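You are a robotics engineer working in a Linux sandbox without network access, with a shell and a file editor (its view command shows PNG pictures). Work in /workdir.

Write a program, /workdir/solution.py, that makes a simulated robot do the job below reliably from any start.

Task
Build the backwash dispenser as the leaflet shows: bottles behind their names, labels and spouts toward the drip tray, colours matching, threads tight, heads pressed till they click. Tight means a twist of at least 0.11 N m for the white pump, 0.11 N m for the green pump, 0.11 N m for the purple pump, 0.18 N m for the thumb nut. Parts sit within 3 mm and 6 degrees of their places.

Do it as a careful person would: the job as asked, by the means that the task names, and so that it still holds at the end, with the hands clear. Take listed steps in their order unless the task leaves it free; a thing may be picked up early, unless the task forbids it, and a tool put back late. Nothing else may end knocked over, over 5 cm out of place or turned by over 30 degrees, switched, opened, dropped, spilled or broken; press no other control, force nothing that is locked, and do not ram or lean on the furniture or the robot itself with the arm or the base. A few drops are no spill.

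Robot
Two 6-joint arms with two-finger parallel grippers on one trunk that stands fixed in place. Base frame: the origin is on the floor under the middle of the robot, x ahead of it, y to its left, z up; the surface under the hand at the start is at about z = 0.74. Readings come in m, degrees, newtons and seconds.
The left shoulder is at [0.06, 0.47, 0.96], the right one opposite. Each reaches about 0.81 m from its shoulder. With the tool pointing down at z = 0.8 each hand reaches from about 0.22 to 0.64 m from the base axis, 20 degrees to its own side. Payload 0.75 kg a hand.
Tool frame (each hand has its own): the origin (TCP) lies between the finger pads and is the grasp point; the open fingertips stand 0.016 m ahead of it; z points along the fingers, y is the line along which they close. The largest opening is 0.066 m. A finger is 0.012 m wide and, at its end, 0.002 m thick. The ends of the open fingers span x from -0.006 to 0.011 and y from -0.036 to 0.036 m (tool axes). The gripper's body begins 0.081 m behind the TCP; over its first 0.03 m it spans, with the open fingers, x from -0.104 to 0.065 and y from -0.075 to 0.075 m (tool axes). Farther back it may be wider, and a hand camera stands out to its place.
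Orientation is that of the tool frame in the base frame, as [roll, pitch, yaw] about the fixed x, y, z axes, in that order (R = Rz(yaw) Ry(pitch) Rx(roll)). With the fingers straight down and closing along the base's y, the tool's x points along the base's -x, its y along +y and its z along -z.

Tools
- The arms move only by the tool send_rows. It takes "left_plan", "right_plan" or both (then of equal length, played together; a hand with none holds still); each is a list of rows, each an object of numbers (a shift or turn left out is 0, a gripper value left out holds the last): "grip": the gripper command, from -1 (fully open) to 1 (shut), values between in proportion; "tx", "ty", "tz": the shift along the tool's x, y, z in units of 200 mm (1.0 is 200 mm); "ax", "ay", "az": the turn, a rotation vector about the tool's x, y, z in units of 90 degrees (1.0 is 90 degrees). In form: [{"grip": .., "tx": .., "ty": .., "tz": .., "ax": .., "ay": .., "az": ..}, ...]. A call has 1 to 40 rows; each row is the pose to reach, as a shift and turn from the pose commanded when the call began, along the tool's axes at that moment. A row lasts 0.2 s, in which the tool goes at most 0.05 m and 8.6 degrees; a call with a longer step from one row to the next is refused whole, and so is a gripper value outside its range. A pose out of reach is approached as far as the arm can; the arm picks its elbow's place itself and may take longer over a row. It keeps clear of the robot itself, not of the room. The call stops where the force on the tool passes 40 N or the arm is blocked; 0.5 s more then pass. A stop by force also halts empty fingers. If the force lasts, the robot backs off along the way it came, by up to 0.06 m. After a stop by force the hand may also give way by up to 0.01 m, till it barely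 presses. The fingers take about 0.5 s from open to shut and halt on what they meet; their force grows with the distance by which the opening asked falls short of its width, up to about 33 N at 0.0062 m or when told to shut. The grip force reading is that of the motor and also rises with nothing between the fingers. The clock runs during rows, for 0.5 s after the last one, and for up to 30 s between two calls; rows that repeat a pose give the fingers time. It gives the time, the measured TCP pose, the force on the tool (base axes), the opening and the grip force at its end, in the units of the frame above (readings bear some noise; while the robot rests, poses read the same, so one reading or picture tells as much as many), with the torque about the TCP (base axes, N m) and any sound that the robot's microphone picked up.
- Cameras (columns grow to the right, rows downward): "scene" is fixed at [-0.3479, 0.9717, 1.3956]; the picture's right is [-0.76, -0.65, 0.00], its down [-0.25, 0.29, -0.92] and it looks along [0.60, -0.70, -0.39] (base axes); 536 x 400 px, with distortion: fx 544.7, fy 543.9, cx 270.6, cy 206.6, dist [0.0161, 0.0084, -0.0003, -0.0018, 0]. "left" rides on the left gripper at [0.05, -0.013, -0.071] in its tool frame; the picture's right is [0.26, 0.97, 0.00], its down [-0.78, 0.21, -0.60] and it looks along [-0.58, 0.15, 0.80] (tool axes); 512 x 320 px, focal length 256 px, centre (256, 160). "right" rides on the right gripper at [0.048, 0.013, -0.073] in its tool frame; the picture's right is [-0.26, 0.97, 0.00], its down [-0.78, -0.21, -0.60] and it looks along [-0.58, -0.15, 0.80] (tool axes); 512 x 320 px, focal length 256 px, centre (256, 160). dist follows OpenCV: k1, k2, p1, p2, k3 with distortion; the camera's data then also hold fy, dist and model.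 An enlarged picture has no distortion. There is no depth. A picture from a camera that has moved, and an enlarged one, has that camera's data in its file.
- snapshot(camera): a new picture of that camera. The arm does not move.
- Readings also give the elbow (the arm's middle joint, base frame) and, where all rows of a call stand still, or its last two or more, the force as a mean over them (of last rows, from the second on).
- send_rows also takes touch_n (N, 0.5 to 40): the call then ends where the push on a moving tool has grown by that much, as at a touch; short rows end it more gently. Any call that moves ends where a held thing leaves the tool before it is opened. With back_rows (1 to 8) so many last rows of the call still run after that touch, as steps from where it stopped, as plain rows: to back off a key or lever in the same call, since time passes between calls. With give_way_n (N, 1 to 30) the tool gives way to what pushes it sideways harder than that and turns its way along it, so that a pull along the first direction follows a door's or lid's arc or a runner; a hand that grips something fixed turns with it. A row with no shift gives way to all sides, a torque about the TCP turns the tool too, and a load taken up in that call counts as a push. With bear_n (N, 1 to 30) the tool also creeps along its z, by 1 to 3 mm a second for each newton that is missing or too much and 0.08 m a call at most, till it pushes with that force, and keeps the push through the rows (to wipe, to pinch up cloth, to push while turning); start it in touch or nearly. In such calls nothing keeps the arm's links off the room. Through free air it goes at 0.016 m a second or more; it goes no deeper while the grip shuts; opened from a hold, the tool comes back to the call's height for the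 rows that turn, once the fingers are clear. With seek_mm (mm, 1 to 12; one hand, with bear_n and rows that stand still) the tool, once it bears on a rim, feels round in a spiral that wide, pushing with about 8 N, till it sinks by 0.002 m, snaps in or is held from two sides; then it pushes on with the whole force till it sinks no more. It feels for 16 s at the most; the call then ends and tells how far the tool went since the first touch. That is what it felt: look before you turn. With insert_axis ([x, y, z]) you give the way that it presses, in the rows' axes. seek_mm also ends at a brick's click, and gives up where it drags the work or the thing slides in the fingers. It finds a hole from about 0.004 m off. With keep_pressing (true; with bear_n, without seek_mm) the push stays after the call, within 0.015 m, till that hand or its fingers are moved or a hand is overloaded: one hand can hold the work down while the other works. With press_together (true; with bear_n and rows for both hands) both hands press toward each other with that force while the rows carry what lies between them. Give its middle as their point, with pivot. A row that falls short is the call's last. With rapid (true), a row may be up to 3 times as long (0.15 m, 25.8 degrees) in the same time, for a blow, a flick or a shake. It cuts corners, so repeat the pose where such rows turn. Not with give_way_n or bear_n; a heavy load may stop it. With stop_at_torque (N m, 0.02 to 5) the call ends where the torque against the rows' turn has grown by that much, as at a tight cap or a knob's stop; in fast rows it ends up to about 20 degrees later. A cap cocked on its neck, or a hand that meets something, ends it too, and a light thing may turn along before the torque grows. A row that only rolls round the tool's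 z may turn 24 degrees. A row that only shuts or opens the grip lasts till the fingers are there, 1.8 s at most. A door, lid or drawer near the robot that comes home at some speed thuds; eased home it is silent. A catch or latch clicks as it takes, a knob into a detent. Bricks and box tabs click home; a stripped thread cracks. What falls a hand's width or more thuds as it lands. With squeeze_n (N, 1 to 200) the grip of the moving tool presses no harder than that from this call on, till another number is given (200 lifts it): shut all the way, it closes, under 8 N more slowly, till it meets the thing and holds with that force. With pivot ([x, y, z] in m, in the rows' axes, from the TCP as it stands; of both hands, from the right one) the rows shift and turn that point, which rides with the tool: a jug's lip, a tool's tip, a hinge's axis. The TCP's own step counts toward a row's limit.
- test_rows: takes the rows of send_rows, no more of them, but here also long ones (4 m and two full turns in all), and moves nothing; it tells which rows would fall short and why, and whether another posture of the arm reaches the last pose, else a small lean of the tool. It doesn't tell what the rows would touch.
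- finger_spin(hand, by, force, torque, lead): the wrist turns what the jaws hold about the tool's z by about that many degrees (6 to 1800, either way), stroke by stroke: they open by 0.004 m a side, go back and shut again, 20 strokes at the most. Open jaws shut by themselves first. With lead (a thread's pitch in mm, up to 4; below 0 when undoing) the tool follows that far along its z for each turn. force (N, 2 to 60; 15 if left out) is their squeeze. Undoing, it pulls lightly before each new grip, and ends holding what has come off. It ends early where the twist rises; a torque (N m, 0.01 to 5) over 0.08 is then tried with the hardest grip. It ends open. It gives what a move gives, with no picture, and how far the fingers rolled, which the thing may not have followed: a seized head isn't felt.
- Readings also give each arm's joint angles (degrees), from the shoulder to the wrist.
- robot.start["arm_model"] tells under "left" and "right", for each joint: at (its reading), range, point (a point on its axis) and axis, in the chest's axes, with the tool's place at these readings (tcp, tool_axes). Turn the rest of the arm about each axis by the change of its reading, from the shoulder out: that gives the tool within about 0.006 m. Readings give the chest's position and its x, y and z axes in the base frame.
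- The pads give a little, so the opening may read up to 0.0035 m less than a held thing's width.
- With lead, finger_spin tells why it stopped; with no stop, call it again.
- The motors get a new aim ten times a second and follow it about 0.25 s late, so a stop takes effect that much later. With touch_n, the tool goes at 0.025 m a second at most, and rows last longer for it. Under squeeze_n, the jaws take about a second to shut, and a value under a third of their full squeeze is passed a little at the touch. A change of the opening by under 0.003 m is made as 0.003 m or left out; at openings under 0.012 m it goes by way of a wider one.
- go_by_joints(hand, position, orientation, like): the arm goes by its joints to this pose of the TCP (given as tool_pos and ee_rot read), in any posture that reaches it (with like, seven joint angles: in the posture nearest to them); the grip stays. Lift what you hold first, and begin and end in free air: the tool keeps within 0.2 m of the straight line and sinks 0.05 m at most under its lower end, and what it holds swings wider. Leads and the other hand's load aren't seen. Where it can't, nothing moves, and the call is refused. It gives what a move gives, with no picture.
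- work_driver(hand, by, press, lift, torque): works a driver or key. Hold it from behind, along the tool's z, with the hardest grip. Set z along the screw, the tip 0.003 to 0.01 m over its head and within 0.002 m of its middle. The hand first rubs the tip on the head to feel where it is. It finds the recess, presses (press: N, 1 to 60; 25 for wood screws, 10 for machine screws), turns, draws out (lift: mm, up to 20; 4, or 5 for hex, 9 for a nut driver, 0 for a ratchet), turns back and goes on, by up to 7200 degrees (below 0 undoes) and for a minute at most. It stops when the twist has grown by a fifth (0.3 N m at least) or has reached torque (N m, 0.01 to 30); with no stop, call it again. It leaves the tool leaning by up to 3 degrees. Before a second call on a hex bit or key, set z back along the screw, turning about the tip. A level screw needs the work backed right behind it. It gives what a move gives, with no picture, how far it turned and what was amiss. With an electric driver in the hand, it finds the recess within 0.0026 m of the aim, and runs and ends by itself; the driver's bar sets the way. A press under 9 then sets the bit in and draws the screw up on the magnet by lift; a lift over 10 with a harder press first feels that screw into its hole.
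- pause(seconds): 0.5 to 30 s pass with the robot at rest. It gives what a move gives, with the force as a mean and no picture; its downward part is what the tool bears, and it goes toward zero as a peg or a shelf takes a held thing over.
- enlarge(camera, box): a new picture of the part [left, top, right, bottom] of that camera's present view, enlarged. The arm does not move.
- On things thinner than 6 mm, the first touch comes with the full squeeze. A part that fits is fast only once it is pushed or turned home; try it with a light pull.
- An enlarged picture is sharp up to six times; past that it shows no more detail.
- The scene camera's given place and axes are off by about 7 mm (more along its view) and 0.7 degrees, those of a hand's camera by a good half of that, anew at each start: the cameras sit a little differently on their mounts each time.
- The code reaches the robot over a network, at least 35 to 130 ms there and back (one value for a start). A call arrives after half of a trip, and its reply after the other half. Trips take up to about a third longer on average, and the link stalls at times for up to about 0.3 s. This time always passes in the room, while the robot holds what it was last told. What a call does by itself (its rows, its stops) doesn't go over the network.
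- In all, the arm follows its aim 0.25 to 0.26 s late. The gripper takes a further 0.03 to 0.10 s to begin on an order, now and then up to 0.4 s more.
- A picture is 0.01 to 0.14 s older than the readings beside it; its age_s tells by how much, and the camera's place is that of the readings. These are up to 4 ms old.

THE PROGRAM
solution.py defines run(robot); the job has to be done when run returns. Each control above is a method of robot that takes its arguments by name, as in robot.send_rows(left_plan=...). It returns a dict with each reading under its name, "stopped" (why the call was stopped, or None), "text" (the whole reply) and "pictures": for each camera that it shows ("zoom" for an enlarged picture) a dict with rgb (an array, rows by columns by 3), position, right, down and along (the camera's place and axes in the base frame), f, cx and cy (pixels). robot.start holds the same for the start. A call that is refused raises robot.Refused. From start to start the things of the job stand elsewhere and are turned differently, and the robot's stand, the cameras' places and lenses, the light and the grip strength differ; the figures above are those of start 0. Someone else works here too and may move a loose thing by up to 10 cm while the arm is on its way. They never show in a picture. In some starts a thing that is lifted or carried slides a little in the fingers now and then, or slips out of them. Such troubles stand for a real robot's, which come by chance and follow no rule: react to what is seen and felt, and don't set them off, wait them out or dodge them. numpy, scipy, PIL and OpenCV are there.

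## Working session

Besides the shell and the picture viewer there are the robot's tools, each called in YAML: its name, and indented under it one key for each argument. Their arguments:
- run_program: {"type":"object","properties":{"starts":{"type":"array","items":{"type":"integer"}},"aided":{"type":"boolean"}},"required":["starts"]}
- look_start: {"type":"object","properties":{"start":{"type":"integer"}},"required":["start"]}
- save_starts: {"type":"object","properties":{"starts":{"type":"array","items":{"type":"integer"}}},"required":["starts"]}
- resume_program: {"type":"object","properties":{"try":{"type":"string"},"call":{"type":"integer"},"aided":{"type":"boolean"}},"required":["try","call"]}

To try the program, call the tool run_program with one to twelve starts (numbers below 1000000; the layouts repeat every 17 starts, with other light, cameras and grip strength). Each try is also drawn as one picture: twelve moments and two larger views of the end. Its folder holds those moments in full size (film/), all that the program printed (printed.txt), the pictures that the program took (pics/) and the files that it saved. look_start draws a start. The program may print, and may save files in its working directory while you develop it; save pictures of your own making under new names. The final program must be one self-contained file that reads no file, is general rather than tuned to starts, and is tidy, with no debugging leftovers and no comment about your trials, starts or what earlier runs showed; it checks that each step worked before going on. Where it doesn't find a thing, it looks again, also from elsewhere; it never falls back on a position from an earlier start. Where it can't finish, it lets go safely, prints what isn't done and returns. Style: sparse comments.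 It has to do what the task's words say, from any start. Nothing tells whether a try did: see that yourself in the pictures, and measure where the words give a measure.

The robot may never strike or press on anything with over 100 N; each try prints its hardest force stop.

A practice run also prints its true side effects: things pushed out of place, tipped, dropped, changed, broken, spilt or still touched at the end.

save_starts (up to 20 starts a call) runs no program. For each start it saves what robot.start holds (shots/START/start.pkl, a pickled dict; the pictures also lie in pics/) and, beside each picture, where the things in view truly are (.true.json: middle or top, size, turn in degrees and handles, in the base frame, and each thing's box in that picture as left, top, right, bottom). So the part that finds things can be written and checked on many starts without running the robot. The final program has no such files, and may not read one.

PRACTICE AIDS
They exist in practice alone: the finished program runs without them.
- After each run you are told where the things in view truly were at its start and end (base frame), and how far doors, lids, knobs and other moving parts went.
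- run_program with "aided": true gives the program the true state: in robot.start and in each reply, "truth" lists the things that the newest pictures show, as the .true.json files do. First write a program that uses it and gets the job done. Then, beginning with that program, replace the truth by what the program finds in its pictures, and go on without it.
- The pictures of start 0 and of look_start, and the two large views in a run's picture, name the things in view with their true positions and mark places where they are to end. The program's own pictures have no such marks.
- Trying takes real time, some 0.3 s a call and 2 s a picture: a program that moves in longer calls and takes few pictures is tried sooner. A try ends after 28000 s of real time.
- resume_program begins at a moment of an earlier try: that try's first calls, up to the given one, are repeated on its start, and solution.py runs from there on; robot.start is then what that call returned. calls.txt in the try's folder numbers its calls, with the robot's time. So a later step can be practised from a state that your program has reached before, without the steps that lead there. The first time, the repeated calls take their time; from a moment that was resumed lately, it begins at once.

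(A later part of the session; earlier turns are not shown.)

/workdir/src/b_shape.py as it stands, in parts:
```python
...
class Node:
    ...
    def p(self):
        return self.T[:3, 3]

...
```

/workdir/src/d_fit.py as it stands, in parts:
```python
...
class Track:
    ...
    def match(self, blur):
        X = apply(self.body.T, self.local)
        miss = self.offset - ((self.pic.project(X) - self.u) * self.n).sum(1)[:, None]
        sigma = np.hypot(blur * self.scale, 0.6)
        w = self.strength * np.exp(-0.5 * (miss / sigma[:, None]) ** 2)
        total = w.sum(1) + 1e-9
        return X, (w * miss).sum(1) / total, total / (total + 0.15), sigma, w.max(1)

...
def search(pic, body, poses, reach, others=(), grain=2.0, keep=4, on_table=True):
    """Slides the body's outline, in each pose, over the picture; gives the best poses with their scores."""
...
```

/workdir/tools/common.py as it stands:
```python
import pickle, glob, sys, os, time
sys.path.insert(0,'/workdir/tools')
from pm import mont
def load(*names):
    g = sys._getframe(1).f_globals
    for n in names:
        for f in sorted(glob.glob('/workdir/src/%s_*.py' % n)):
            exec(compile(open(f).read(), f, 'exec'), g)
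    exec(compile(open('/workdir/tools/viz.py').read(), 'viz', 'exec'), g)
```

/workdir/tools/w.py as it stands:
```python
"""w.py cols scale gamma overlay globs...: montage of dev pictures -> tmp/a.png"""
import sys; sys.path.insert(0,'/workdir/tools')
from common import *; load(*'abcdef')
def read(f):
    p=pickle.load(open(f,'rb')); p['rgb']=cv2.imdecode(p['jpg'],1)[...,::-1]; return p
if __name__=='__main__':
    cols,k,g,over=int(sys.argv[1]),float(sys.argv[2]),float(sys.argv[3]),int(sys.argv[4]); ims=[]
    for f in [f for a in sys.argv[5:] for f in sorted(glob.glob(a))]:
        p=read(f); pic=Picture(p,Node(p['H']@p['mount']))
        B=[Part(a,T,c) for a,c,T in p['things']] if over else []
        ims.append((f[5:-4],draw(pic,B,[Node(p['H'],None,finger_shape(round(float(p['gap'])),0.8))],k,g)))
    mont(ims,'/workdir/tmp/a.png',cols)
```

View /workdir/tmp/a.png

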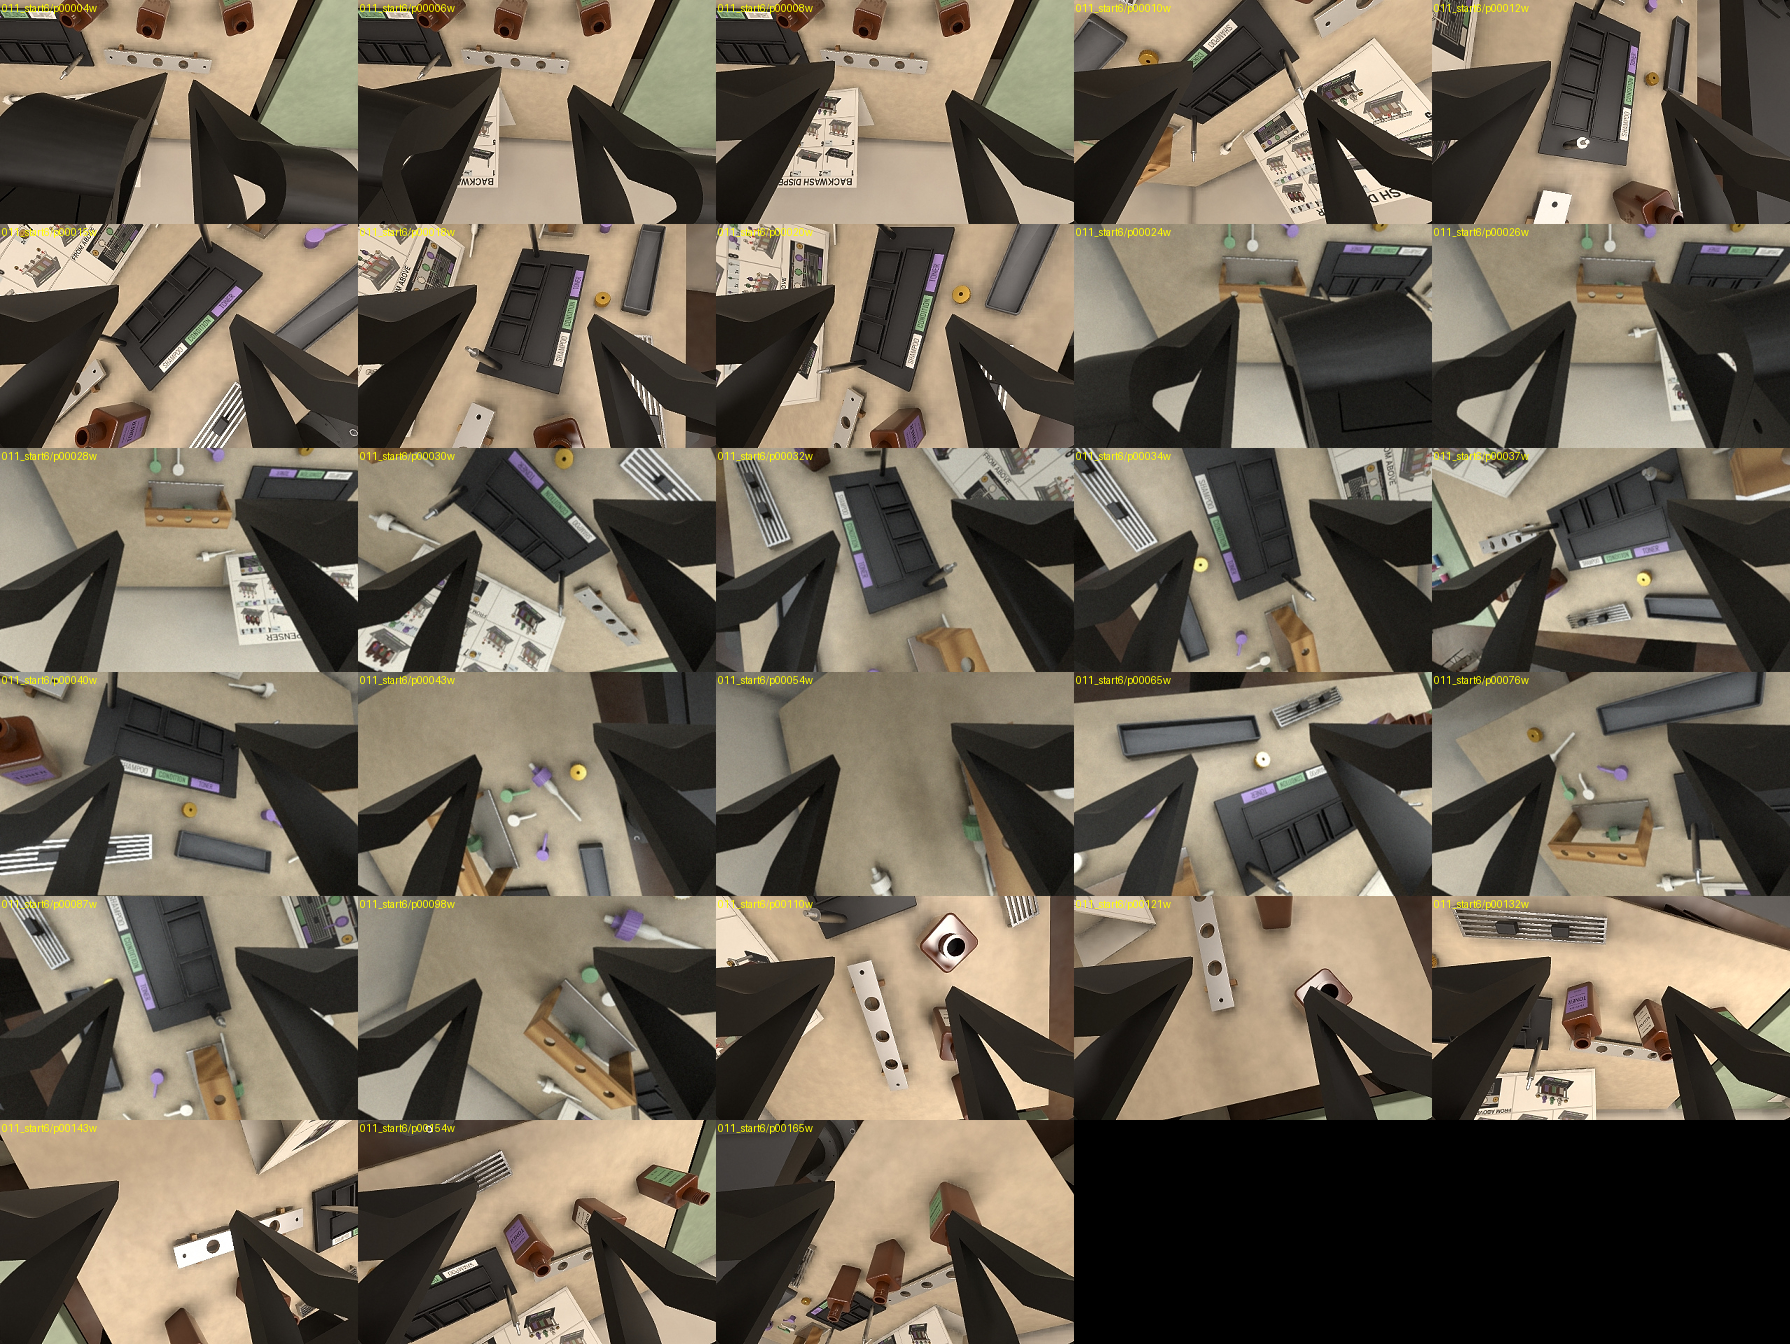

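run_program:
  starts: [17,18,19,20,21,22,24,25,26,27,28,29]
  aided: true

```text
start 17: the program ran to its end; ended at 132 s after 175 calls; force stops 0; side effects: none; picture: runs/012_start17/film.png
truly, at the start (base frame, m): shampoo refill bottle middle [0.527, 0.346, 0.802], turned -87.0 degrees; conditioner refill bottle middle [0.449, 0.448, 0.802], turned 71.0 degrees; toner refill bottle middle [0.583, 0.26, 0.802], turned -82.0 degrees; locking bar middle [0.669, 0.354, 0.758], turned -84.0 degrees; drip tray middle [0.426, -0.145, 0.749], turned -87.0 degrees; drip grid middle [0.395, 0.218, 0.755], turned -103.0 degrees; white pump middle [0.452, -0.434, 0.755], turned 64.0 degrees; white pump head middle [0.572, -0.353, 0.749], turned -44.0 degrees; green pump middle [0.472, -0.069, 0.759], turned 120.0 degrees; green pump head middle [0.665, -0.503, 0.749], turned -13.0 degrees; purple pump middle [0.394, -0.481, 0.755], turned 49.0 degrees; purple pump head middle [0.556, -0.277, 0.749], turned -96.0 degrees; thumb nut middle [0.386, -0.377, 0.748], turned -159.0 degrees; thumb nut middle [0.442, -0.318, 0.748], turned -112.0 degrees; pump holder middle [0.664, -0.303, 0.796], turned -87.0 degrees; large hot roller middle [0.447, 0.927, 0.758], turned -87.0 degrees
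truly, at the end (base frame, m): shampoo refill bottle middle [0.527, 0.346, 0.802], turned -87.0 degrees; conditioner refill bottle middle [0.449, 0.448, 0.802], turned 71.0 degrees; toner refill bottle middle [0.583, 0.26, 0.802], turned -82.0 degrees; locking bar middle [0.669, 0.354, 0.758], turned -84.0 degrees; drip tray middle [0.426, -0.145, 0.749], turned -87.0 degrees; drip grid middle [0.395, 0.218, 0.755], turned -103.0 degrees; white pump middle [0.452, -0.434, 0.755], turned 64.0 degrees; white pump head middle [0.572, -0.353, 0.749], turned -44.0 degrees; green pump middle [0.472, -0.069, 0.759], turned 120.0 degrees; green pump head middle [0.665, -0.503, 0.749], turned -13.0 degrees; purple pump middle [0.394, -0.481, 0.755], turned 49.0 degrees; purple pump head middle [0.556, -0.277, 0.749], turned -96.0 degrees; thumb nut middle [0.386, -0.377, 0.748], turned -159.0 degrees; thumb nut middle [0.442, -0.318, 0.748], turned -112.0 degrees; bar rest middle [0.669, 0.354, 0.747], turned -84.0 degrees

start 18: the program ran to its end; ended at 125 s after 172 calls; force stops 0; side effects: none; picture: runs/012_start18/film.png
truly, at the start (base frame, m): shampoo refill bottle middle [0.517, 0.447, 0.802], turned -103.0 degrees; conditioner refill bottle middle [0.425, 0.418, 0.802], turned -135.0 degrees; toner refill bottle middle [0.468, 0.329, 0.802], turned -51.0 degrees; locking bar middle [0.606, 0.432, 0.758], turned -86.0 degrees; drip tray middle [0.444, -0.038, 0.749], turned -86.0 degrees; drip grid middle [0.394, 0.212, 0.755], turned -84.0 degrees; white pump middle [0.421, -0.257, 0.752], turned -41.0 degrees; white pump head middle [0.587, -0.234, 0.749], turned -75.0 degrees; green pump middle [0.442, 0.061, 0.761],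 turned -6.0 degrees; green pump head middle [0.568, -0.397, 0.749], turned 81.0 degrees; purple pump middle [0.742, -0.227, 0.759], turned -81.0 degrees; purple pump head middle [0.596, -0.179, 0.749], turned -99.0 degrees; thumb nut middle [0.469, -0.178, 0.748], turned 158.0 degrees; thumb nut middle [0.47, -0.368, 0.748], turned -144.0 degrees; dispenser stand middle [0.588, 0.102, 0.804], turned -88.0 degrees; bar rest middle [0.606, 0.432, 0.747], turned -86.0 degrees
truly, at the end (base frame, m): shampoo refill bottle middle [0.517, 0.447, 0.802], turned -103.0 degrees; conditioner refill bottle middle [0.425, 0.418, 0.802], turned -135.0 degrees; toner refill bottle middle [0.468, 0.329, 0.802], turned -51.0 degrees; locking bar middle [0.606, 0.432, 0.758], turned -86.0 degrees; drip tray middle [0.444, -0.038, 0.749], turned -86.0 degrees; drip grid middle [0.394, 0.212, 0.755], turned -84.0 degrees; white pump middle [0.421, -0.257, 0.752], turned -41.0 degrees; white pump head middle [0.587, -0.234, 0.749], turned -75.0 degrees; green pump middle [0.442, 0.061, 0.761], turned -6.0 degrees; green pump head middle [0.568, -0.397, 0.749], turned 81.0 degrees; purple pump middle [0.742, -0.227, 0.759], turned -81.0 degrees; purple pump head middle [0.596, -0.179, 0.749], turned -99.0 degrees; thumb nut middle [0.469, -0.178, 0.748], turned 158.0 degrees; thumb nut middle [0.47, -0.368, 0.748], turned -144.0 degrees; bar rest middle [0.606, 0.432, 0.747], turned -86.0 degrees

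start 19: the program ran to its end; ended at 151 s after 175 calls; force stops 0; side effects: none; picture: runs/012_start19/film.png
truly, at the start (base frame, m): shampoo refill bottle middle [0.517, 0.334, 0.802], turned -85.0 degrees; conditioner refill bottle middle [0.524, 0.501, 0.802], turned -10.0 degrees; toner refill bottle middle [0.532, 0.232, 0.802], turned -130.0 degrees; locking bar middle [0.648, 0.342, 0.758], turned -93.0 degrees; drip tray middle [0.433, -0.097, 0.749], turned 82.0 degrees; drip grid middle [0.371, 0.337, 0.755], turned 88.0 degrees; white pump middle [0.41, -0.349, 0.752], turned 175.0 degrees; white pump head middle [0.497, -0.28, 0.749], turned -78.0 degrees; green pump middle [0.383, -0.25, 0.752], turned 148.0 degrees; green pump head middle [0.495, -0.416, 0.749], turned 27.0 degrees; purple pump middle [0.646, -0.273, 0.756], turned -93.0 degrees; purple pump head middle [0.533, -0.194, 0.749], turned 54.0 degrees; thumb nut middle [0.358, -0.361, 0.748], turned 86.0 degrees; thumb nut middle [0.345, -0.423, 0.748], turned 5.0 degrees; pump holder middle [0.613, -0.282, 0.796], turned -93.0 degrees; dispenser stand middle [0.574, 0.021, 0.804], turned -93.0 degrees
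truly, at the end (base frame, m): shampoo refill bottle middle [0.517, 0.334, 0.802], turned -85.0 degrees; conditioner refill bottle middle [0.524, 0.501, 0.802], turned -10.0 degrees; toner refill bottle middle [0.532, 0.232, 0.802], turned -130.0 degrees; locking bar middle [0.648, 0.342, 0.758], turned -93.0 degrees; drip tray middle [0.433, -0.097, 0.749], turned 82.0 degrees; drip grid middle [0.371, 0.337, 0.755], turned 88.0 degrees; white pump middle [0.41, -0.349, 0.752], turned 175.0 degrees; white pump head middle [0.497, -0.28, 0.749], turned -78.0 degrees; green pump middle [0.383, -0.25, 0.752], turned 148.0 degrees; green pump head middle [0.495, -0.416, 0.749], turned 27.0 degrees; purple pump middle [0.646, -0.273, 0.756], turned -93.0 degrees; purple pump head middle [0.533, -0.194, 0.749], turned 54.0 degrees; thumb nut middle [0.358, -0.361, 0.748], turned 86.0 degrees; thumb nut middle [0.345, -0.423, 0.748], turned 5.0 degrees; bar rest middle [0.648, 0.342, 0.747], turned -93.0 degrees

start 20: the program ran to its end; ended at 131 s after 173 calls; force stops 0; side effects: none; picture: runs/012_start20/film.png
truly, at the start (base frame, m): shampoo refill bottle middle [0.472, 0.312, 0.802], turned -81.0 degrees; conditioner refill bottle middle [0.392, 0.343, 0.802], turned 121.0 degrees; toner refill bottle middle [0.409, 0.141, 0.802], turned -81.0 degrees; locking bar middle [0.576, 0.283, 0.758], turned -97.0 degrees; drip tray middle [0.391, -0.148, 0.749], turned -92.0 degrees; drip grid middle [0.285, -0.088, 0.755], turned 85.0 degrees; white pump middle [0.601, -0.5, 0.752], turned 1.0 degrees; white pump head middle [0.342, -0.295, 0.749], turned -98.0 degrees; green pump middle [0.339, -0.456, 0.752], turned -64.0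 degrees; green pump head middle [0.465, -0.398, 0.749], turned -89.0 degrees; purple pump middle [0.276, -0.436, 0.755], turned 69.0 degrees; purple pump head middle [0.459, -0.288, 0.749], turned 60.0 degrees; thumb nut middle [0.269, -0.384, 0.748], turned -100.0 degrees; thumb nut middle [0.528, -0.492, 0.748], turned 112.0 degrees; pump holder middle [0.57, -0.333, 0.796], turned -93.0 degrees; dispenser stand middle [0.529, -0.031, 0.804], turned -93.0 degrees
truly, at the end (base frame, m): shampoo refill bottle middle [0.472, 0.312, 0.802], turned -81.0 degrees; conditioner refill bottle middle [0.392, 0.343, 0.802], turned 121.0 degrees; toner refill bottle middle [0.409, 0.141, 0.802], turned -81.0 degrees; locking bar middle [0.576, 0.283, 0.758], turned -97.0 degrees; drip tray middle [0.391, -0.148, 0.749], turned -92.0 degrees; drip grid middle [0.285, -0.088, 0.755], turned 85.0 degrees; white pump middle [0.601, -0.5, 0.752], turned 1.0 degrees; white pump head middle [0.342, -0.295, 0.749], turned -98.0 degrees; green pump middle [0.339, -0.456, 0.752], turned -64.0 degrees; green pump head middle [0.465, -0.398, 0.749], turned -89.0 degrees; purple pump middle [0.276, -0.436, 0.755], turned 69.0 degrees; purple pump head middle [0.459, -0.288, 0.749], turned 60.0 degrees; thumb nut middle [0.269, -0.384, 0.748], turned -100.0 degrees; thumb nut middle [0.528, -0.492, 0.748], turned 112.0 degrees; bar rest middle [0.576, 0.283, 0.747], turned -97.0 degrees; dispenser stand middle [0.529, -0.031, 0.804], turned -93.0 degrees

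start 21: the program ran to its end; ended at 141 s after 173 calls; force stops 0; side effects: none; picture: runs/012_start21/film.png
truly, at the start (base frame, m): shampoo refill bottle middle [0.488, 0.295, 0.802], turned -72.0 degrees; conditioner refill bottle middle [0.532, 0.426, 0.802], turned -13.0 degrees; toner refill bottle middle [0.492, 0.195, 0.802], turned -66.0 degrees; locking bar middle [0.621, 0.284, 0.758], turned -110.0 degrees; drip tray middle [0.356, -0.161, 0.749], turned -101.0 degrees; drip grid middle [0.384, 0.208, 0.755], turned -103.0 degrees; white pump middle [0.338, -0.335, 0.755], turned -57.0 degrees; white pump head middle [0.452, -0.354, 0.749], turned -101.0 degrees; green pump middle [0.613, -0.471, 0.752], turned 11.0 degrees; green pump head middle [0.428, -0.425, 0.749], turned -120.0 degrees; purple pump middle [0.648, -0.263, 0.755], turned -31.0 degrees; purple pump head middle [0.445, -0.246, 0.749], turned -105.0 degrees; thumb nut middle [0.685, -0.387, 0.748], turned -142.0 degrees; thumb nut middle [0.355, -0.508, 0.748], turned 88.0 degrees; pump holder middle [0.546, -0.321, 0.796], turned -101.0 degrees; dispenser stand middle [0.53, -0.026, 0.804], turned -96.0 degrees
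truly, at the end (base frame, m): shampoo refill bottle middle [0.488, 0.295, 0.802], turned -72.0 degrees; conditioner refill bottle middle [0.532, 0.426, 0.802], turned -13.0 degrees; toner refill bottle middle [0.492, 0.195, 0.802], turned -66.0 degrees; locking bar middle [0.621, 0.284, 0.758], turned -110.0 degrees; drip tray middle [0.356, -0.161, 0.749], turned -101.0 degrees; drip grid middle [0.384, 0.208, 0.755], turned -103.0 degrees; white pump middle [0.338, -0.335, 0.755], turned -57.0 degrees; white pump head middle [0.452, -0.354, 0.749], turned -101.0 degrees; green pump middle [0.613, -0.471, 0.752], turned 11.0 degrees; green pump head middle [0.428, -0.425, 0.749], turned -120.0 degrees; purple pump middle [0.648, -0.263, 0.755], turned -31.0 degrees; purple pump head middle [0.445, -0.246, 0.749], turned -105.0 degrees; thumb nut middle [0.685, -0.387, 0.748], turned -142.0 degrees; thumb nut middle [0.355, -0.508, 0.748], turned 88.0 degrees; pump holder middle [0.546, -0.321, 0.796], turned -101.0 degrees; bar rest middle [0.621, 0.284, 0.747], turned -110.0 degrees

start 22: the program ran to its end; ended at 148 s after 174 calls; force stops 0; side effects: none; picture: runs/012_start22/film.png
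truly, at the start (base frame, m): shampoo refill bottle middle [0.489, 0.361, 0.802], turned -104.0 degrees; conditioner refill bottle middle [0.412, 0.49, 0.802], turned -46.0 degrees; toner refill bottle middle [0.504, 0.281, 0.802], turned -77.0 degrees; locking bar middle [0.627, 0.368, 0.758], turned -90.0 degrees; drip tray middle [0.339, -0.11, 0.749], turned -80.0 degrees; drip grid middle [0.346, 0.184, 0.755], turned -99.0 degrees; white pump middle [0.656, -0.515, 0.755], turned -65.0 degrees; white pump head middle [0.414, -0.29, 0.749], turned -56.0 degrees; green pump middle [0.645, 0.09, 0.755], turned 112.0 degrees; green pump head middle [0.485, -0.429, 0.749], turned 4.0 degrees; purple pump middle [0.408, -0.001, 0.755], turned 93.0 degrees; purple pump head middle [0.553, -0.152, 0.749], turned -85.0 degrees; thumb nut middle [0.42, -0.209, 0.748], turned -56.0 degrees; thumb nut middle [0.364, -0.398, 0.748], turned 87.0 degrees; pump holder middle [0.627, -0.303, 0.796], turned -83.0 degrees; dispenser stand middle [0.537, 0.038, 0.804], turned -88.0 degrees
truly, at the end (base frame, m): shampoo refill bottle middle [0.489, 0.361, 0.802], turned -104.0 degrees; conditioner refill bottle middle [0.412, 0.49, 0.802], turned -46.0 degrees; toner refill bottle middle [0.504, 0.281, 0.802], turned -77.0 degrees; locking bar middle [0.627, 0.368, 0.758], turned -90.0 degrees; drip tray middle [0.339, -0.11, 0.749], turned -80.0 degrees; drip grid middle [0.346, 0.184, 0.755], turned -99.0 degrees; white pump middle [0.656, -0.515, 0.755], turned -65.0 degrees; white pump head middle [0.414, -0.29, 0.749], turned -56.0 degrees; green pump middle [0.645, 0.09, 0.755], turned 112.0 degrees; green pump head middle [0.485, -0.429, 0.749], turned 4.0 degrees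; purple pump middle [0.408, -0.001, 0.755], turned 93.0 degrees; purple pump head middle [0.553, -0.152, 0.749], turned -85.0 degrees; thumb nut middle [0.42, -0.209, 0.748], turned -56.0 degrees; thumb nut middle [0.364, -0.398, 0.748], turned 87.0 degrees; dispenser stand middle [0.537, 0.038, 0.804], turned -88.0 degrees; bar rest middle [0.627, 0.368, 0.747], turned -90.0 degrees

start 24: the program ran to its end; ended at 136 s after 173 calls; force stops 0; side effects: none; picture: runs/012_start24/film.png
truly, at the start (base frame, m): shampoo refill bottle middle [0.472, 0.359, 0.802], turned -94.0 degrees; conditioner refill bottle middle [0.458, 0.473, 0.802], turned 22.0 degrees; toner refill bottle middle [0.5, 0.222, 0.802], turned 165.0 degrees; locking bar middle [0.594, 0.351, 0.758], turned -91.0 degrees; drip tray middle [0.351, -0.156, 0.749], turned -72.0 degrees; drip grid middle [0.358, 0.304, 0.755], turned -101.0 degrees; white pump middle [0.292, -0.336, 0.755], turned 98.0 degrees; white pump head middle [0.372, -0.308, 0.749], turned -72.0 degrees; green pump middle [0.294, -0.016, 0.751], turned -40.0 degrees; green pump head middle [0.406, -0.491, 0.749], turned 61.0 degrees; purple pump middle [0.695, -0.298, 0.752], turned -53.0 degrees; purple pump head middle [0.473, -0.268, 0.749], turned -26.0 degrees; thumb nut middle [0.375, -0.017, 0.748], turned 152.0 degrees; thumb nut middle [0.446, -0.412, 0.748], turned -159.0 degrees; pump holder middle [0.598, -0.318, 0.796], turned -90.0 degrees; dispenser stand middle [0.532, 0.004, 0.804], turned -91.0 degrees
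truly, at the end (base frame, m): shampoo refill bottle middle [0.472, 0.359, 0.802], turned -94.0 degrees; conditioner refill bottle middle [0.458, 0.473, 0.802], turned 22.0 degrees; toner refill bottle middle [0.5, 0.222, 0.802], turned 165.0 degrees; locking bar middle [0.594, 0.351, 0.758], turned -91.0 degrees; drip tray middle [0.351, -0.156, 0.749], turned -72.0 degrees; drip grid middle [0.358, 0.304, 0.755], turned -101.0 degrees; white pump middle [0.292, -0.336, 0.755], turned 98.0 degrees; white pump head middle [0.372, -0.308, 0.749], turned -72.0 degrees; green pump middle [0.294, -0.016, 0.751], turned -40.0 degrees; green pump head middle [0.406, -0.491, 0.749], turned 61.0 degrees; purple pump middle [0.695, -0.298, 0.752], turned -53.0 degrees; purple pump head middle [0.473, -0.268, 0.749], turned -26.0 degrees; thumb nut middle [0.375, -0.017, 0.748], turned 152.0 degrees; thumb nut middle [0.446, -0.412, 0.748], turned -159.0 degrees; bar rest middle [0.594, 0.351, 0.747], turned -91.0 degrees

start 25: the program ran to its end; ended at 139 s after 174 calls; force stops 0; side effects: none; picture: runs/012_start25/film.png
truly, at the start (base frame, m): shampoo refill bottle middle [0.452, 0.376, 0.802], turned -66.0 degrees; conditioner refill bottle middle [0.42, 0.538, 0.802], turned 76.0 degrees; toner refill bottle middle [0.447, 0.287, 0.802], turned -64.0 degrees; locking bar middle [0.539, 0.395, 0.758], turned -78.0 degrees; drip tray middle [0.405, -0.057, 0.749], turned -61.0 degrees; drip grid middle [0.325, 0.384, 0.755], turned -65.0 degrees; white pump middle [0.422, -0.133, 0.762], turned -151.0 degrees; white pump head middle [0.553, -0.261, 0.749], turned -81.0 degrees; green pump middle [0.497, -0.377, 0.752], turned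 157.0 degrees; green pump head middle [0.507, -0.325, 0.749], turned -83.0 degrees; purple pump middle [0.679, -0.058, 0.752], turned 52.0 degrees; purple pump head middle [0.464, -0.201, 0.749], turned -82.0 degrees; thumb nut middle [0.381, -0.293, 0.748], turned -72.0 degrees; thumb nut middle [0.437, -0.267, 0.748], turned 29.0 degrees; dispenser stand middle [0.545, 0.077, 0.804], turned -84.0 degrees; bar rest middle [0.539, 0.395, 0.747], turned -78.0 degrees
truly, at the end (base frame, m): shampoo refill bottle middle [0.452, 0.376, 0.802], turned -66.0 degrees; conditioner refill bottle middle [0.42, 0.538, 0.802], turned 76.0 degrees; toner refill bottle middle [0.447, 0.287, 0.802], turned -64.0 degrees; locking bar middle [0.539, 0.395, 0.758], turned -78.0 degrees; drip tray middle [0.405, -0.057, 0.749], turned -61.0 degrees; drip grid middle [0.325, 0.384, 0.755], turned -65.0 degrees; white pump middle [0.422, -0.133, 0.762], turned -151.0 degrees; white pump head middle [0.553, -0.261, 0.749], turned -81.0 degrees; green pump middle [0.497, -0.377, 0.752], turned 157.0 degrees; green pump head middle [0.507, -0.325, 0.749], turned -83.0 degrees; purple pump middle [0.679, -0.058, 0.752], turned 52.0 degrees; purple pump head middle [0.464, -0.201, 0.749], turned -82.0 degrees; thumb nut middle [0.381, -0.293, 0.748], turned -72.0 degrees; thumb nut middle [0.437, -0.267, 0.748], turned 29.0 degrees; dispenser stand middle [0.545, 0.077, 0.804], turned -84.0 degrees; leaflet middle [0.808, 0.106, 0.873], turned -84.0 degrees

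start 26: the program ran to its end; ended at 140 s after 173 calls; force stops 0; side effects: none; picture: runs/012_start26/film.png
truly, at the start (base frame, m): shampoo refill bottle middle [0.483, 0.363, 0.802], turned -84.0 degrees; conditioner refill bottle middle [0.483, 0.546, 0.802], turned -23.0 degrees; toner refill bottle middle [0.48, 0.273, 0.802], turned -72.0 degrees; locking bar middle [0.614, 0.373, 0.758], turned -92.0 degrees; drip tray middle [0.367, -0.073, 0.749], turned -92.0 degrees; drip grid middle [0.377, 0.164, 0.755], turned -104.0 degrees; white pump middle [0.412, -0.337, 0.755], turned 114.0 degrees; white pump head middle [0.475, -0.251, 0.749], turned -77.0 degrees; green pump middle [0.294, -0.184, 0.749], turned -144.0 degrees; green pump head middle [0.475, -0.337, 0.749], turned 168.0 degrees; purple pump middle [0.63, -0.149, 0.759], turned 85.0 degrees; purple pump head middle [0.507, -0.153, 0.749], turned 84.0 degrees; thumb nut middle [0.372, -0.38, 0.748], turned 178.0 degrees; thumb nut middle [0.314, -0.406, 0.748], turned 28.0 degrees; pump holder middle [0.591, -0.251, 0.796], turned -92.0 degrees; dispenser stand middle [0.546, 0.051, 0.804], turned -92.0 degrees
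truly, at the end (base frame, m): shampoo refill bottle middle [0.483, 0.363, 0.802], turned -84.0 degrees; conditioner refill bottle middle [0.483, 0.546, 0.802], turned -23.0 degrees; toner refill bottle middle [0.48, 0.273, 0.802], turned -72.0 degrees; locking bar middle [0.614, 0.373, 0.758], turned -92.0 degrees; drip tray middle [0.367, -0.073, 0.749], turned -92.0 degrees; drip grid middle [0.377, 0.164, 0.755], turned -104.0 degrees; white pump middle [0.412, -0.337, 0.755], turned 114.0 degrees; white pump head middle [0.475, -0.251, 0.749], turned -77.0 degrees; green pump middle [0.294, -0.184, 0.749], turned -144.0 degrees; green pump head middle [0.475, -0.337, 0.749], turned 168.0 degrees; purple pump middle [0.63, -0.149, 0.759], turned 85.0 degrees; purple pump head middle [0.507, -0.153, 0.749], turned 84.0 degrees; thumb nut middle [0.372, -0.38, 0.748], turned 178.0 degrees; thumb nut middle [0.314, -0.406, 0.748], turned 28.0 degrees; bar rest middle [0.614, 0.373, 0.747], turned -92.0 degrees

start 27: the program ran to its end; ended at 143 s after 175 calls; force stops 0; side effects: none; picture: runs/012_start27/film.png
truly, at the start (base frame, m): shampoo refill bottle middle [0.442, 0.318, 0.802], turned -94.0 degrees; conditioner refill bottle middle [0.351, 0.458, 0.802], turned -113.0 degrees; toner refill bottle middle [0.456, 0.237, 0.802], turned -107.0 degrees; locking bar middle [0.579, 0.402, 0.758], turned -98.0 degrees; drip tray middle [0.376, -0.091, 0.749], turned -88.0 degrees; drip grid middle [0.347, 0.221, 0.755], turned -97.0 degrees; white pump middle [0.418, -0.053, 0.76], turned -30.0 degrees; white pump head middle [0.518, -0.235, 0.749], turned -94.0 degrees; green pump middle [0.308, -0.247, 0.755], turned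 94.0 degrees; green pump head middle [0.507, -0.338, 0.749], turned 18.0 degrees; purple pump middle [0.708, -0.241, 0.752], turned -57.0 degrees; purple pump head middle [0.494, -0.148, 0.749], turned -93.0 degrees; thumb nut middle [0.43, -0.435, 0.748], turned 90.0 degrees; thumb nut middle [0.429, -0.322, 0.748], turned 100.0 degrees; dispenser stand middle [0.545, 0.046, 0.804], turned -88.0 degrees; bar rest middle [0.579, 0.402, 0.747], turned -98.0 degrees
truly, at the end (base frame, m): shampoo refill bottle middle [0.442, 0.318, 0.802], turned -94.0 degrees; conditioner refill bottle middle [0.351, 0.458, 0.802], turned -113.0 degrees; toner refill bottle middle [0.456, 0.237, 0.802], turned -107.0 degrees; locking bar middle [0.579, 0.402, 0.758], turned -98.0 degrees; drip tray middle [0.376, -0.091, 0.749], turned -88.0 degrees; drip grid middle [0.347, 0.221, 0.755], turned -97.0 degrees; white pump middle [0.418, -0.053, 0.76], turned -30.0 degrees; white pump head middle [0.518, -0.235, 0.749], turned -94.0 degrees; green pump middle [0.308, -0.247, 0.755], turned 94.0 degrees; green pump head middle [0.507, -0.338, 0.749], turned 18.0 degrees; purple pump middle [0.708, -0.241, 0.752], turned -57.0 degrees; purple pump head middle [0.494, -0.148, 0.749], turned -93.0 degrees; thumb nut middle [0.43, -0.435, 0.748], turned 90.0 degrees; thumb nut middle [0.429, -0.322, 0.748], turned 100.0 degrees; bar rest middle [0.579, 0.402, 0.747], turned -98.0 degrees

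start 28: the program ran to its end; ended at 153 s after 175 calls; force stops 0; side effects: none; picture: runs/012_start28/film.png
truly, at the start (base frame, m): shampoo refill bottle middle [0.462, 0.26, 0.802], turned -79.0 degrees; conditioner refill bottle middle [0.384, 0.343, 0.802], turned 122.0 degrees; toner refill bottle middle [0.509, 0.145, 0.802], turned 150.0 degrees; locking bar middle [0.6, 0.298, 0.758], turned -84.0 degrees; drip tray middle [0.427, -0.162, 0.749], turned -76.0 degrees; drip grid middle [0.385, 0.142, 0.755], turned 84.0 degrees; white pump middle [0.748, -0.465, 0.752], turned -116.0 degrees; white pump head middle [0.454, -0.32, 0.749], turned -85.0 degrees; green pump middle [0.349, -0.365, 0.749], turned 137.0 degrees; green pump head middle [0.533, -0.414, 0.749], turned 79.0 degrees; purple pump middle [0.407, -0.483, 0.759], turned 141.0 degrees; purple pump head middle [0.56, -0.334, 0.749], turned 165.0 degrees; thumb nut middle [0.435, -0.491, 0.748], turned 36.0 degrees; thumb nut middle [0.35, -0.178, 0.748], turned -112.0 degrees; dispenser stand middle [0.572, -0.074, 0.804], turned -87.0 degrees
truly, at the end (base frame, m): shampoo refill bottle middle [0.462, 0.26, 0.802], turned -79.0 degrees; conditioner refill bottle middle [0.384, 0.343, 0.802], turned 122.0 degrees; toner refill bottle middle [0.509, 0.145, 0.802], turned 150.0 degrees; locking bar middle [0.6, 0.298, 0.758], turned -84.0 degrees; drip tray middle [0.427, -0.162, 0.749], turned -76.0 degrees; drip grid middle [0.385, 0.142, 0.755], turned 84.0 degrees; white pump middle [0.748, -0.465, 0.752], turned -116.0 degrees; white pump head middle [0.454, -0.32, 0.749], turned -85.0 degrees; green pump middle [0.349, -0.365, 0.749], turned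 137.0 degrees; green pump head middle [0.533, -0.414, 0.749], turned 79.0 degrees; purple pump middle [0.407, -0.483, 0.759], turned 141.0 degrees; purple pump head middle [0.56, -0.334, 0.749], turned 165.0 degrees; thumb nut middle [0.435, -0.491, 0.748], turned 36.0 degrees; thumb nut middle [0.35, -0.178, 0.748], turned -112.0 degrees; bar rest middle [0.6, 0.298, 0.747], turned -84.0 degrees; dispenser stand middle [0.572, -0.074, 0.804], turned -87.0 degrees

start 29: the program ran to its end; ended at 138 s after 172 calls; force stops 0; side effects: none; picture: runs/012_start29/film.png
truly, at the start (base frame, m): shampoo refill bottle middle [0.462, 0.378, 0.802], turned -104.0 degrees; conditioner refill bottle middle [0.516, 0.477, 0.802], turned -122.0 degrees; toner refill bottle middle [0.551, 0.308, 0.802], turned 114.0 degrees; locking bar middle [0.644, 0.402, 0.758], turned -78.0 degrees; drip tray middle [0.429, -0.061, 0.749], turned -68.0 degrees; drip grid middle [0.428, 0.167, 0.755], turned -86.0 degrees; white pump middle [0.381, -0.292, 0.756], turned 6.0 degrees; white pump head middle [0.582, -0.215, 0.749], turned -78.0 degrees; green pump middle [0.408, -0.354, 0.752], turned 37.0 degrees; green pump head middle [0.567, -0.336, 0.749], turned 78.0 degrees; purple pump middle [0.748, -0.24, 0.755], turned 124.0 degrees; purple pump head middle [0.553, -0.123, 0.749], turned -128.0 degrees; thumb nut middle [0.431, -0.204, 0.748], turned 116.0 degrees; thumb nut middle [0.628, -0.262, 0.748], turned 75.0 degrees; dispenser stand middle [0.582, 0.085, 0.804], turned -85.0 degrees
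truly, at the end (base frame, m): shampoo refill bottle middle [0.462, 0.378, 0.802], turned -104.0 degrees; conditioner refill bottle middle [0.516, 0.477, 0.802], turned -122.0 degrees; toner refill bottle middle [0.551, 0.308, 0.802], turned 114.0 degrees; locking bar middle [0.644, 0.402, 0.758], turned -78.0 degrees; drip tray middle [0.429, -0.061, 0.749], turned -68.0 degrees; drip grid middle [0.428, 0.167, 0.755], turned -86.0 degrees; white pump middle [0.381, -0.292, 0.756], turned 6.0 degrees; white pump head middle [0.582, -0.215, 0.749], turned -78.0 degrees; green pump middle [0.408, -0.354, 0.752], turned 37.0 degrees; green pump head middle [0.567, -0.336, 0.749], turned 78.0 degrees; purple pump middle [0.748, -0.24, 0.755], turned 124.0 degrees; purple pump head middle [0.553, -0.123, 0.749], turned -128.0 degrees; thumb nut middle [0.431, -0.204, 0.748], turned 116.0 degrees; thumb nut middle [0.628, -0.262, 0.748], turned 75.0 degrees; dispenser stand middle [0.582, 0.085, 0.804], turned -85.0 degrees; leaflet middle [0.836, 0.186, 0.873], turned -83.0 degrees
```

run_program:
  starts: [30,31,32,33]
  aided: true

```text
start 30: the program ran to its end; ended at 144 s after 178 calls; force stops 0; side effects: none; picture: runs/013_start30/film.png
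truly, at the start (base frame, m): shampoo refill bottle middle [0.453, 0.391, 0.802], turned 158.0 degrees; conditioner refill bottle middle [0.353, 0.499, 0.802], turned 16.0 degrees; toner refill bottle middle [0.452, 0.268, 0.802], turned -102.0 degrees; locking bar middle [0.562, 0.413, 0.758], turned -88.0 degrees; drip tray middle [0.355, 0.003, 0.749], turned -83.0 degrees; drip grid middle [0.343, 0.267, 0.755], turned 68.0 degrees; white pump middle [0.62, -0.375, 0.752], turned -100.0 degrees; white pump head middle [0.502, -0.228, 0.749], turned -105.0 degrees; green pump middle [0.335, -0.095, 0.76], turned 162.0 degrees; green pump head middle [0.536, -0.413, 0.749], turned 167.0 degrees; purple pump middle [0.411, -0.102, 0.755], turned -18.0 degrees; purple pump head middle [0.488, -0.165, 0.749], turned -80.0 degrees; thumb nut middle [0.378, -0.237, 0.748], turned -46.0 degrees; thumb nut middle [0.7, -0.139, 0.748], turned -100.0 degrees; dispenser stand middle [0.536, 0.069, 0.804], turned -87.0 degrees; bar rest middle [0.562, 0.413, 0.747], turned -88.0 degrees
truly, at the end (base frame, m): shampoo refill bottle middle [0.453, 0.391, 0.802], turned 158.0 degrees; conditioner refill bottle middle [0.353, 0.499, 0.802], turned 16.0 degrees; toner refill bottle middle [0.452, 0.268, 0.802], turned -102.0 degrees; locking bar middle [0.562, 0.413, 0.758], turned -88.0 degrees; drip tray middle [0.355, 0.003, 0.749], turned -83.0 degrees; drip grid middle [0.343, 0.267, 0.755], turned 68.0 degrees; white pump middle [0.62, -0.375, 0.752], turned -100.0 degrees; white pump head middle [0.502, -0.228, 0.749], turned -105.0 degrees; green pump middle [0.335, -0.095, 0.76], turned 162.0 degrees; green pump head middle [0.536, -0.413, 0.749], turned 167.0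 degrees; purple pump middle [0.411, -0.102, 0.755], turned -18.0 degrees; purple pump head middle [0.488, -0.165, 0.749], turned -80.0 degrees; thumb nut middle [0.378, -0.237, 0.748], turned -46.0 degrees; thumb nut middle [0.7, -0.139, 0.748], turned -100.0 degrees; dispenser stand middle [0.536, 0.069, 0.804], turned -87.0 degrees; bar rest middle [0.562, 0.413, 0.747], turned -88.0 degrees

start 31: the program ran to its end; ended at 148 s after 175 calls; force stops 0; side effects: none; picture: runs/013_start31/film.png
truly, at the start (base frame, m): shampoo refill bottle middle [0.449, 0.366, 0.802], turned -69.0 degrees; conditioner refill bottle middle [0.437, 0.468, 0.802], turned -97.0 degrees; toner refill bottle middle [0.479, 0.244, 0.802], turned -99.0 degrees; locking bar middle [0.584, 0.379, 0.758], turned -74.0 degrees; drip tray middle [0.419, -0.142, 0.749], turned -102.0 degrees; drip grid middle [0.34, 0.192, 0.755], turned 118.0 degrees; white pump middle [0.477, -0.366, 0.755], turned 39.0 degrees; white pump head middle [0.543, -0.268, 0.749], turned 44.0 degrees; green pump middle [0.53, -0.455, 0.755], turned -132.0 degrees; green pump head middle [0.577, -0.374, 0.749], turned -94.0 degrees; purple pump middle [0.62, -0.455, 0.755], turned -164.0 degrees; purple pump head middle [0.533, -0.173, 0.749], turned 117.0 degrees; thumb nut middle [0.392, -0.392, 0.748], turned 132.0 degrees; thumb nut middle [0.731, -0.294, 0.748], turned 17.0 degrees; dispenser stand middle [0.565, 0.016, 0.804], turned -84.0 degrees; bar rest middle [0.584, 0.379, 0.747], turned -74.0 degrees
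truly, at the end (base frame, m): shampoo refill bottle middle [0.449, 0.366, 0.802], turned -69.0 degrees; conditioner refill bottle middle [0.437, 0.468, 0.802], turned -97.0 degrees; toner refill bottle middle [0.479, 0.244, 0.802], turned -99.0 degrees; locking bar middle [0.584, 0.379, 0.758], turned -74.0 degrees; drip tray middle [0.419, -0.142, 0.749], turned -102.0 degrees; drip grid middle [0.34, 0.192, 0.755], turned 118.0 degrees; white pump middle [0.477, -0.366, 0.755], turned 39.0 degrees; white pump head middle [0.543, -0.268, 0.749], turned 44.0 degrees; green pump middle [0.53, -0.455, 0.755], turned -132.0 degrees; green pump head middle [0.577, -0.374, 0.749], turned -94.0 degrees; purple pump middle [0.62, -0.455, 0.755], turned -164.0 degrees; purple pump head middle [0.533, -0.173, 0.749], turned 117.0 degrees; thumb nut middle [0.392, -0.392, 0.748], turned 132.0 degrees; thumb nut middle [0.731, -0.294, 0.748], turned 17.0 degrees; dispenser stand middle [0.565, 0.016, 0.804], turned -84.0 degrees

start 32: the program ran to its end; ended at 137 s after 172 calls; force stops 0; side effects: none; picture: runs/013_start32/film.png
truly, at the start (base frame, m): shampoo refill bottle middle [0.579, 0.346, 0.802], turned -178.0 degrees; conditioner refill bottle middle [0.429, 0.375, 0.802], turned -92.0 degrees; toner refill bottle middle [0.556, 0.233, 0.802], turned -98.0 degrees; locking bar middle [0.664, 0.34, 0.758], turned -95.0 degrees; drip tray middle [0.354, -0.126, 0.749], turned 65.0 degrees; drip grid middle [0.354, 0.179, 0.755], turned -116.0 degrees; white pump middle [0.248, -0.345, 0.755], turned 91.0 degrees; white pump head middle [0.433, -0.292, 0.749], turned -64.0 degrees; green pump middle [0.67, -0.33, 0.755],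 turned -8.0 degrees; green pump head middle [0.422, -0.379, 0.749], turned -82.0 degrees; purple pump middle [0.379, -0.171, 0.767], turned -146.0 degrees; purple pump head middle [0.467, -0.201, 0.749], turned 103.0 degrees; thumb nut middle [0.513, -0.461, 0.748], turned -4.0 degrees; thumb nut middle [0.651, -0.29, 0.748], turned -179.0 degrees; pump holder middle [0.556, -0.315, 0.796], turned -86.0 degrees; dispenser stand middle [0.525, 0.007, 0.804], turned -95.0 degrees
truly, at the end (base frame, m): shampoo refill bottle middle [0.579, 0.346, 0.802], turned -178.0 degrees; conditioner refill bottle middle [0.429, 0.375, 0.802], turned -92.0 degrees; toner refill bottle middle [0.556, 0.233, 0.802], turned -98.0 degrees; locking bar middle [0.664, 0.34, 0.758], turned -95.0 degrees; drip tray middle [0.354, -0.126, 0.749], turned 65.0 degrees; drip grid middle [0.354, 0.179, 0.755], turned -116.0 degrees; white pump middle [0.248, -0.345, 0.755], turned 91.0 degrees; white pump head middle [0.433, -0.292, 0.749], turned -64.0 degrees; green pump middle [0.67, -0.33, 0.755], turned -8.0 degrees; green pump head middle [0.422, -0.379, 0.749], turned -82.0 degrees; purple pump middle [0.379, -0.171, 0.767], turned -146.0 degrees; purple pump head middle [0.467, -0.201, 0.749], turned 103.0 degrees; thumb nut middle [0.513, -0.461, 0.748], turned -4.0 degrees; thumb nut middle [0.651, -0.29, 0.748], turned -179.0 degrees; bar rest middle [0.664, 0.34, 0.747], turned -95.0 degrees; dispenser stand middle [0.525, 0.007, 0.804], turned -95.0 degrees

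start 33: the program ran to its end; ended at 138 s after 174 calls; force stops 0; side effects: none; picture: runs/013_start33/film.png
truly, at the start (base frame, m): shampoo refill bottle middle [0.347, 0.208, 0.802], turned -76.0 degrees; conditioner refill bottle middle [0.438, 0.409, 0.802], turned 89.0 degrees; toner refill bottle middle [0.446, 0.221, 0.802], turned 128.0 degrees; locking bar middle [0.582, 0.355, 0.758], turned -91.0 degrees; drip tray middle [0.341, -0.14, 0.749], turned -101.0 degrees; drip grid middle [0.362, 0.411, 0.755], turned -94.0 degrees; white pump middle [0.354, -0.334, 0.752], turned -7.0 degrees; white pump head middle [0.51, -0.348, 0.749], turned -125.0 degrees; green pump middle [0.688, -0.222, 0.752], turned -71.0 degrees; green pump head middle [0.561, -0.465, 0.749], turned -68.0 degrees; purple pump middle [0.468, -0.465, 0.753], turned -4.0 degrees; purple pump head middle [0.475, -0.265, 0.749], turned -65.0 degrees; thumb nut middle [0.396, 0.03, 0.748], turned -4.0 degrees; thumb nut middle [0.375, -0.494, 0.748], turned -66.0 degrees; dispenser stand middle [0.523, 0.013, 0.804], turned -90.0 degrees; bar rest middle [0.582, 0.355, 0.747], turned -91.0 degrees
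truly, at the end (base frame, m): shampoo refill bottle middle [0.347, 0.208, 0.802], turned -76.0 degrees; conditioner refill bottle middle [0.438, 0.409, 0.802], turned 89.0 degrees; toner refill bottle middle [0.446, 0.221, 0.802], turned 128.0 degrees; locking bar middle [0.582, 0.355, 0.758], turned -91.0 degrees; drip tray middle [0.341, -0.14, 0.749], turned -101.0 degrees; drip grid middle [0.362, 0.411, 0.755], turned -94.0 degrees; white pump middle [0.354, -0.334, 0.752], turned -7.0 degrees; white pump head middle [0.51, -0.348, 0.749], turned -125.0 degrees; green pump middle [0.688, -0.222, 0.752], turned -71.0 degrees; green pump head middle [0.561, -0.465, 0.749], turned -68.0 degrees; purple pump middle [0.468, -0.465, 0.753], turned -4.0 degrees; purple pump head middle [0.475, -0.265, 0.749], turned -65.0 degrees; thumb nut middle [0.396, 0.03, 0.748], turned -4.0 degrees; thumb nut middle [0.375, -0.494, 0.748], turned -66.0 degrees; dispenser stand middle [0.523, 0.013, 0.804], turned -90.0 degrees; bar rest middle [0.582, 0.355, 0.747], turned -91.0 degrees
```

```bash
cd /workdir
python - <<'E'
import glob,re,ast,numpy as np
np.set_printoptions(precision=2,suppress=True,linewidth=170)
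R=[];DD=[]
for d in sorted(glob.glob('runs/01[123]_*')):
    L=open(d+'/out.txt').read().splitlines()
    cam=[float(re.search(r'float64\(([\d.]+)',l)[1]) for l in L if 'fit_camera' in l]
    ss=[l for l in L if 'sight_stand' in l]; m=re.search(r"'\[(.*?)\] yaw (\S+)",ss[-1]); p=np.array(m[1].split(),float)
    t=ast.literal_eval([l for l in L if "{'name'" in l][0].split('] ',1)[1])
    r=np.array([[float(x) for x in re.findall(r'-?\d+\.\d*',l.split('] ',1)[1])] for l in L if re.match(r'\[\d+\] (left|right) ',l)]); R+=list(r)
    dd=np.r_[p[:2]-np.array(t['centre'][:2])*1000,float(m[2])-t['yaw']-90]; DD.append(dd)
    print(d[9:],np.round(cam,2),'fails',sum('False' in l for l in ss),dd,np.abs(r).max(0),L[-1][5:32])
R=np.array(R); print(R.mean(0),R.std(0),np.mean(DD,0),np.std(DD,0))
E
```

```text
start6 [0.95 0.92] fails 0 [8.2 1.9 1. ] [1.83 1.53 1.42 0.41 0.58 0.4 ]  end: real 92 s, cpu 10 s, 
start17 [0.95 0.95] fails 0 [5.4 0.9 0.4] [1.19 1.53 1.9  0.49 0.57 0.39]  end: real 110 s, cpu 10 s,
start18 [0.88 0.94] fails 0 [5.7 0.9 1.1] [2.57 1.5  2.07 0.34 0.42 0.45]  end: real 106 s, cpu 10 s,
start19 [0.94 0.96] fails 0 [-0.3  3.5  0.3] [2.53 2.9  1.41 0.39 0.65 0.31]  end: real 117 s, cpu 10 s,
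start20 [0.96 0.94] fails 0 [0.7 0.3 0.2] [3.33 2.14 0.92 0.36 0.51 0.24]  end: real 108 s, cpu 10 s,
start21 [0.93 0.95] fails 0 [ 4.2 -3.7 -0.8] [2.1  1.85 1.54 0.44 0.41 0.4 ]  end: real 110 s, cpu 10 s,
start22 [0.91 0.95] fails 0 [5.2 1.5 0.7] [2.51 1.65 2.25 0.35 0.46 0.29]  end: real 114 s, cpu 11 s,
start24 [0.95 0.96] fails 0 [ 6.  -3.9  0.1] [2.62 3.46 1.99 0.35 0.65 0.54]  end: real 110 s, cpu 10 s,
start25 [0.89 0.95] fails 0 [11.6  0.7  0.6] [36.01  2.27  2.15  0.37  0.91  0.25]  end: real 113 s, cpu 10 s,
start26 [0.93 0.96] fails 0 [4.  0.8 0.3] [2.25 1.76 7.64 0.56 0.55 0.32]  end: real 114 s, cpu 11 s,
start27 [0.92 0.95] fails 0 [4.1 3.9 0.5] [2.24 2.54 1.25 0.49 0.76 0.36]  end: real 116 s, cpu 11 s,
start28 [0.96 0.93] fails 0 [ 6.4  0.8 -0.2] [24.06  3.92  5.43  1.69  1.65  0.9 ]  end: real 118 s, cpu 10 s,
start29 [0.89 0.97] fails 0 [13.3 -8.  -1.2] [40.25 26.68 12.28  5.15  6.1   2.33]  end: real 112 s, cpu 10 s,
start30 [0.9  0.96] fails 0 [ 4.6  0.9 -0.3] [12.24  3.13  3.73  0.76  0.69  0.85]  end: real 100 s, cpu 10 s,
start31 [0.93 0.94] fails 0 [10.8  5.8  0.5] [3.02 3.98 5.09 1.01 0.59 0.6 ]  end: real 100 s, cpu 10 s,
start32 [0.93 0.96] fails 0 [ 7.8 -1.6 -0.1] [2.81 1.39 1.05 0.41 0.46 0.36]  end: real 97 s, cpu 11 s, 
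start33 [0.93 0.95] fails 0 [5.6 0.3 0.4] [2.86 1.8  1.92 0.55 0.51 0.36]  end: real 99 s, cpu 10 s, 
[ 0.28 -0.15 -0.33  0.   -0.04 -0.01] [5.08 2.59 1.76 0.5  0.62 0.28] [6.08 0.29 0.21] [3.41 3.12 0.57]
```

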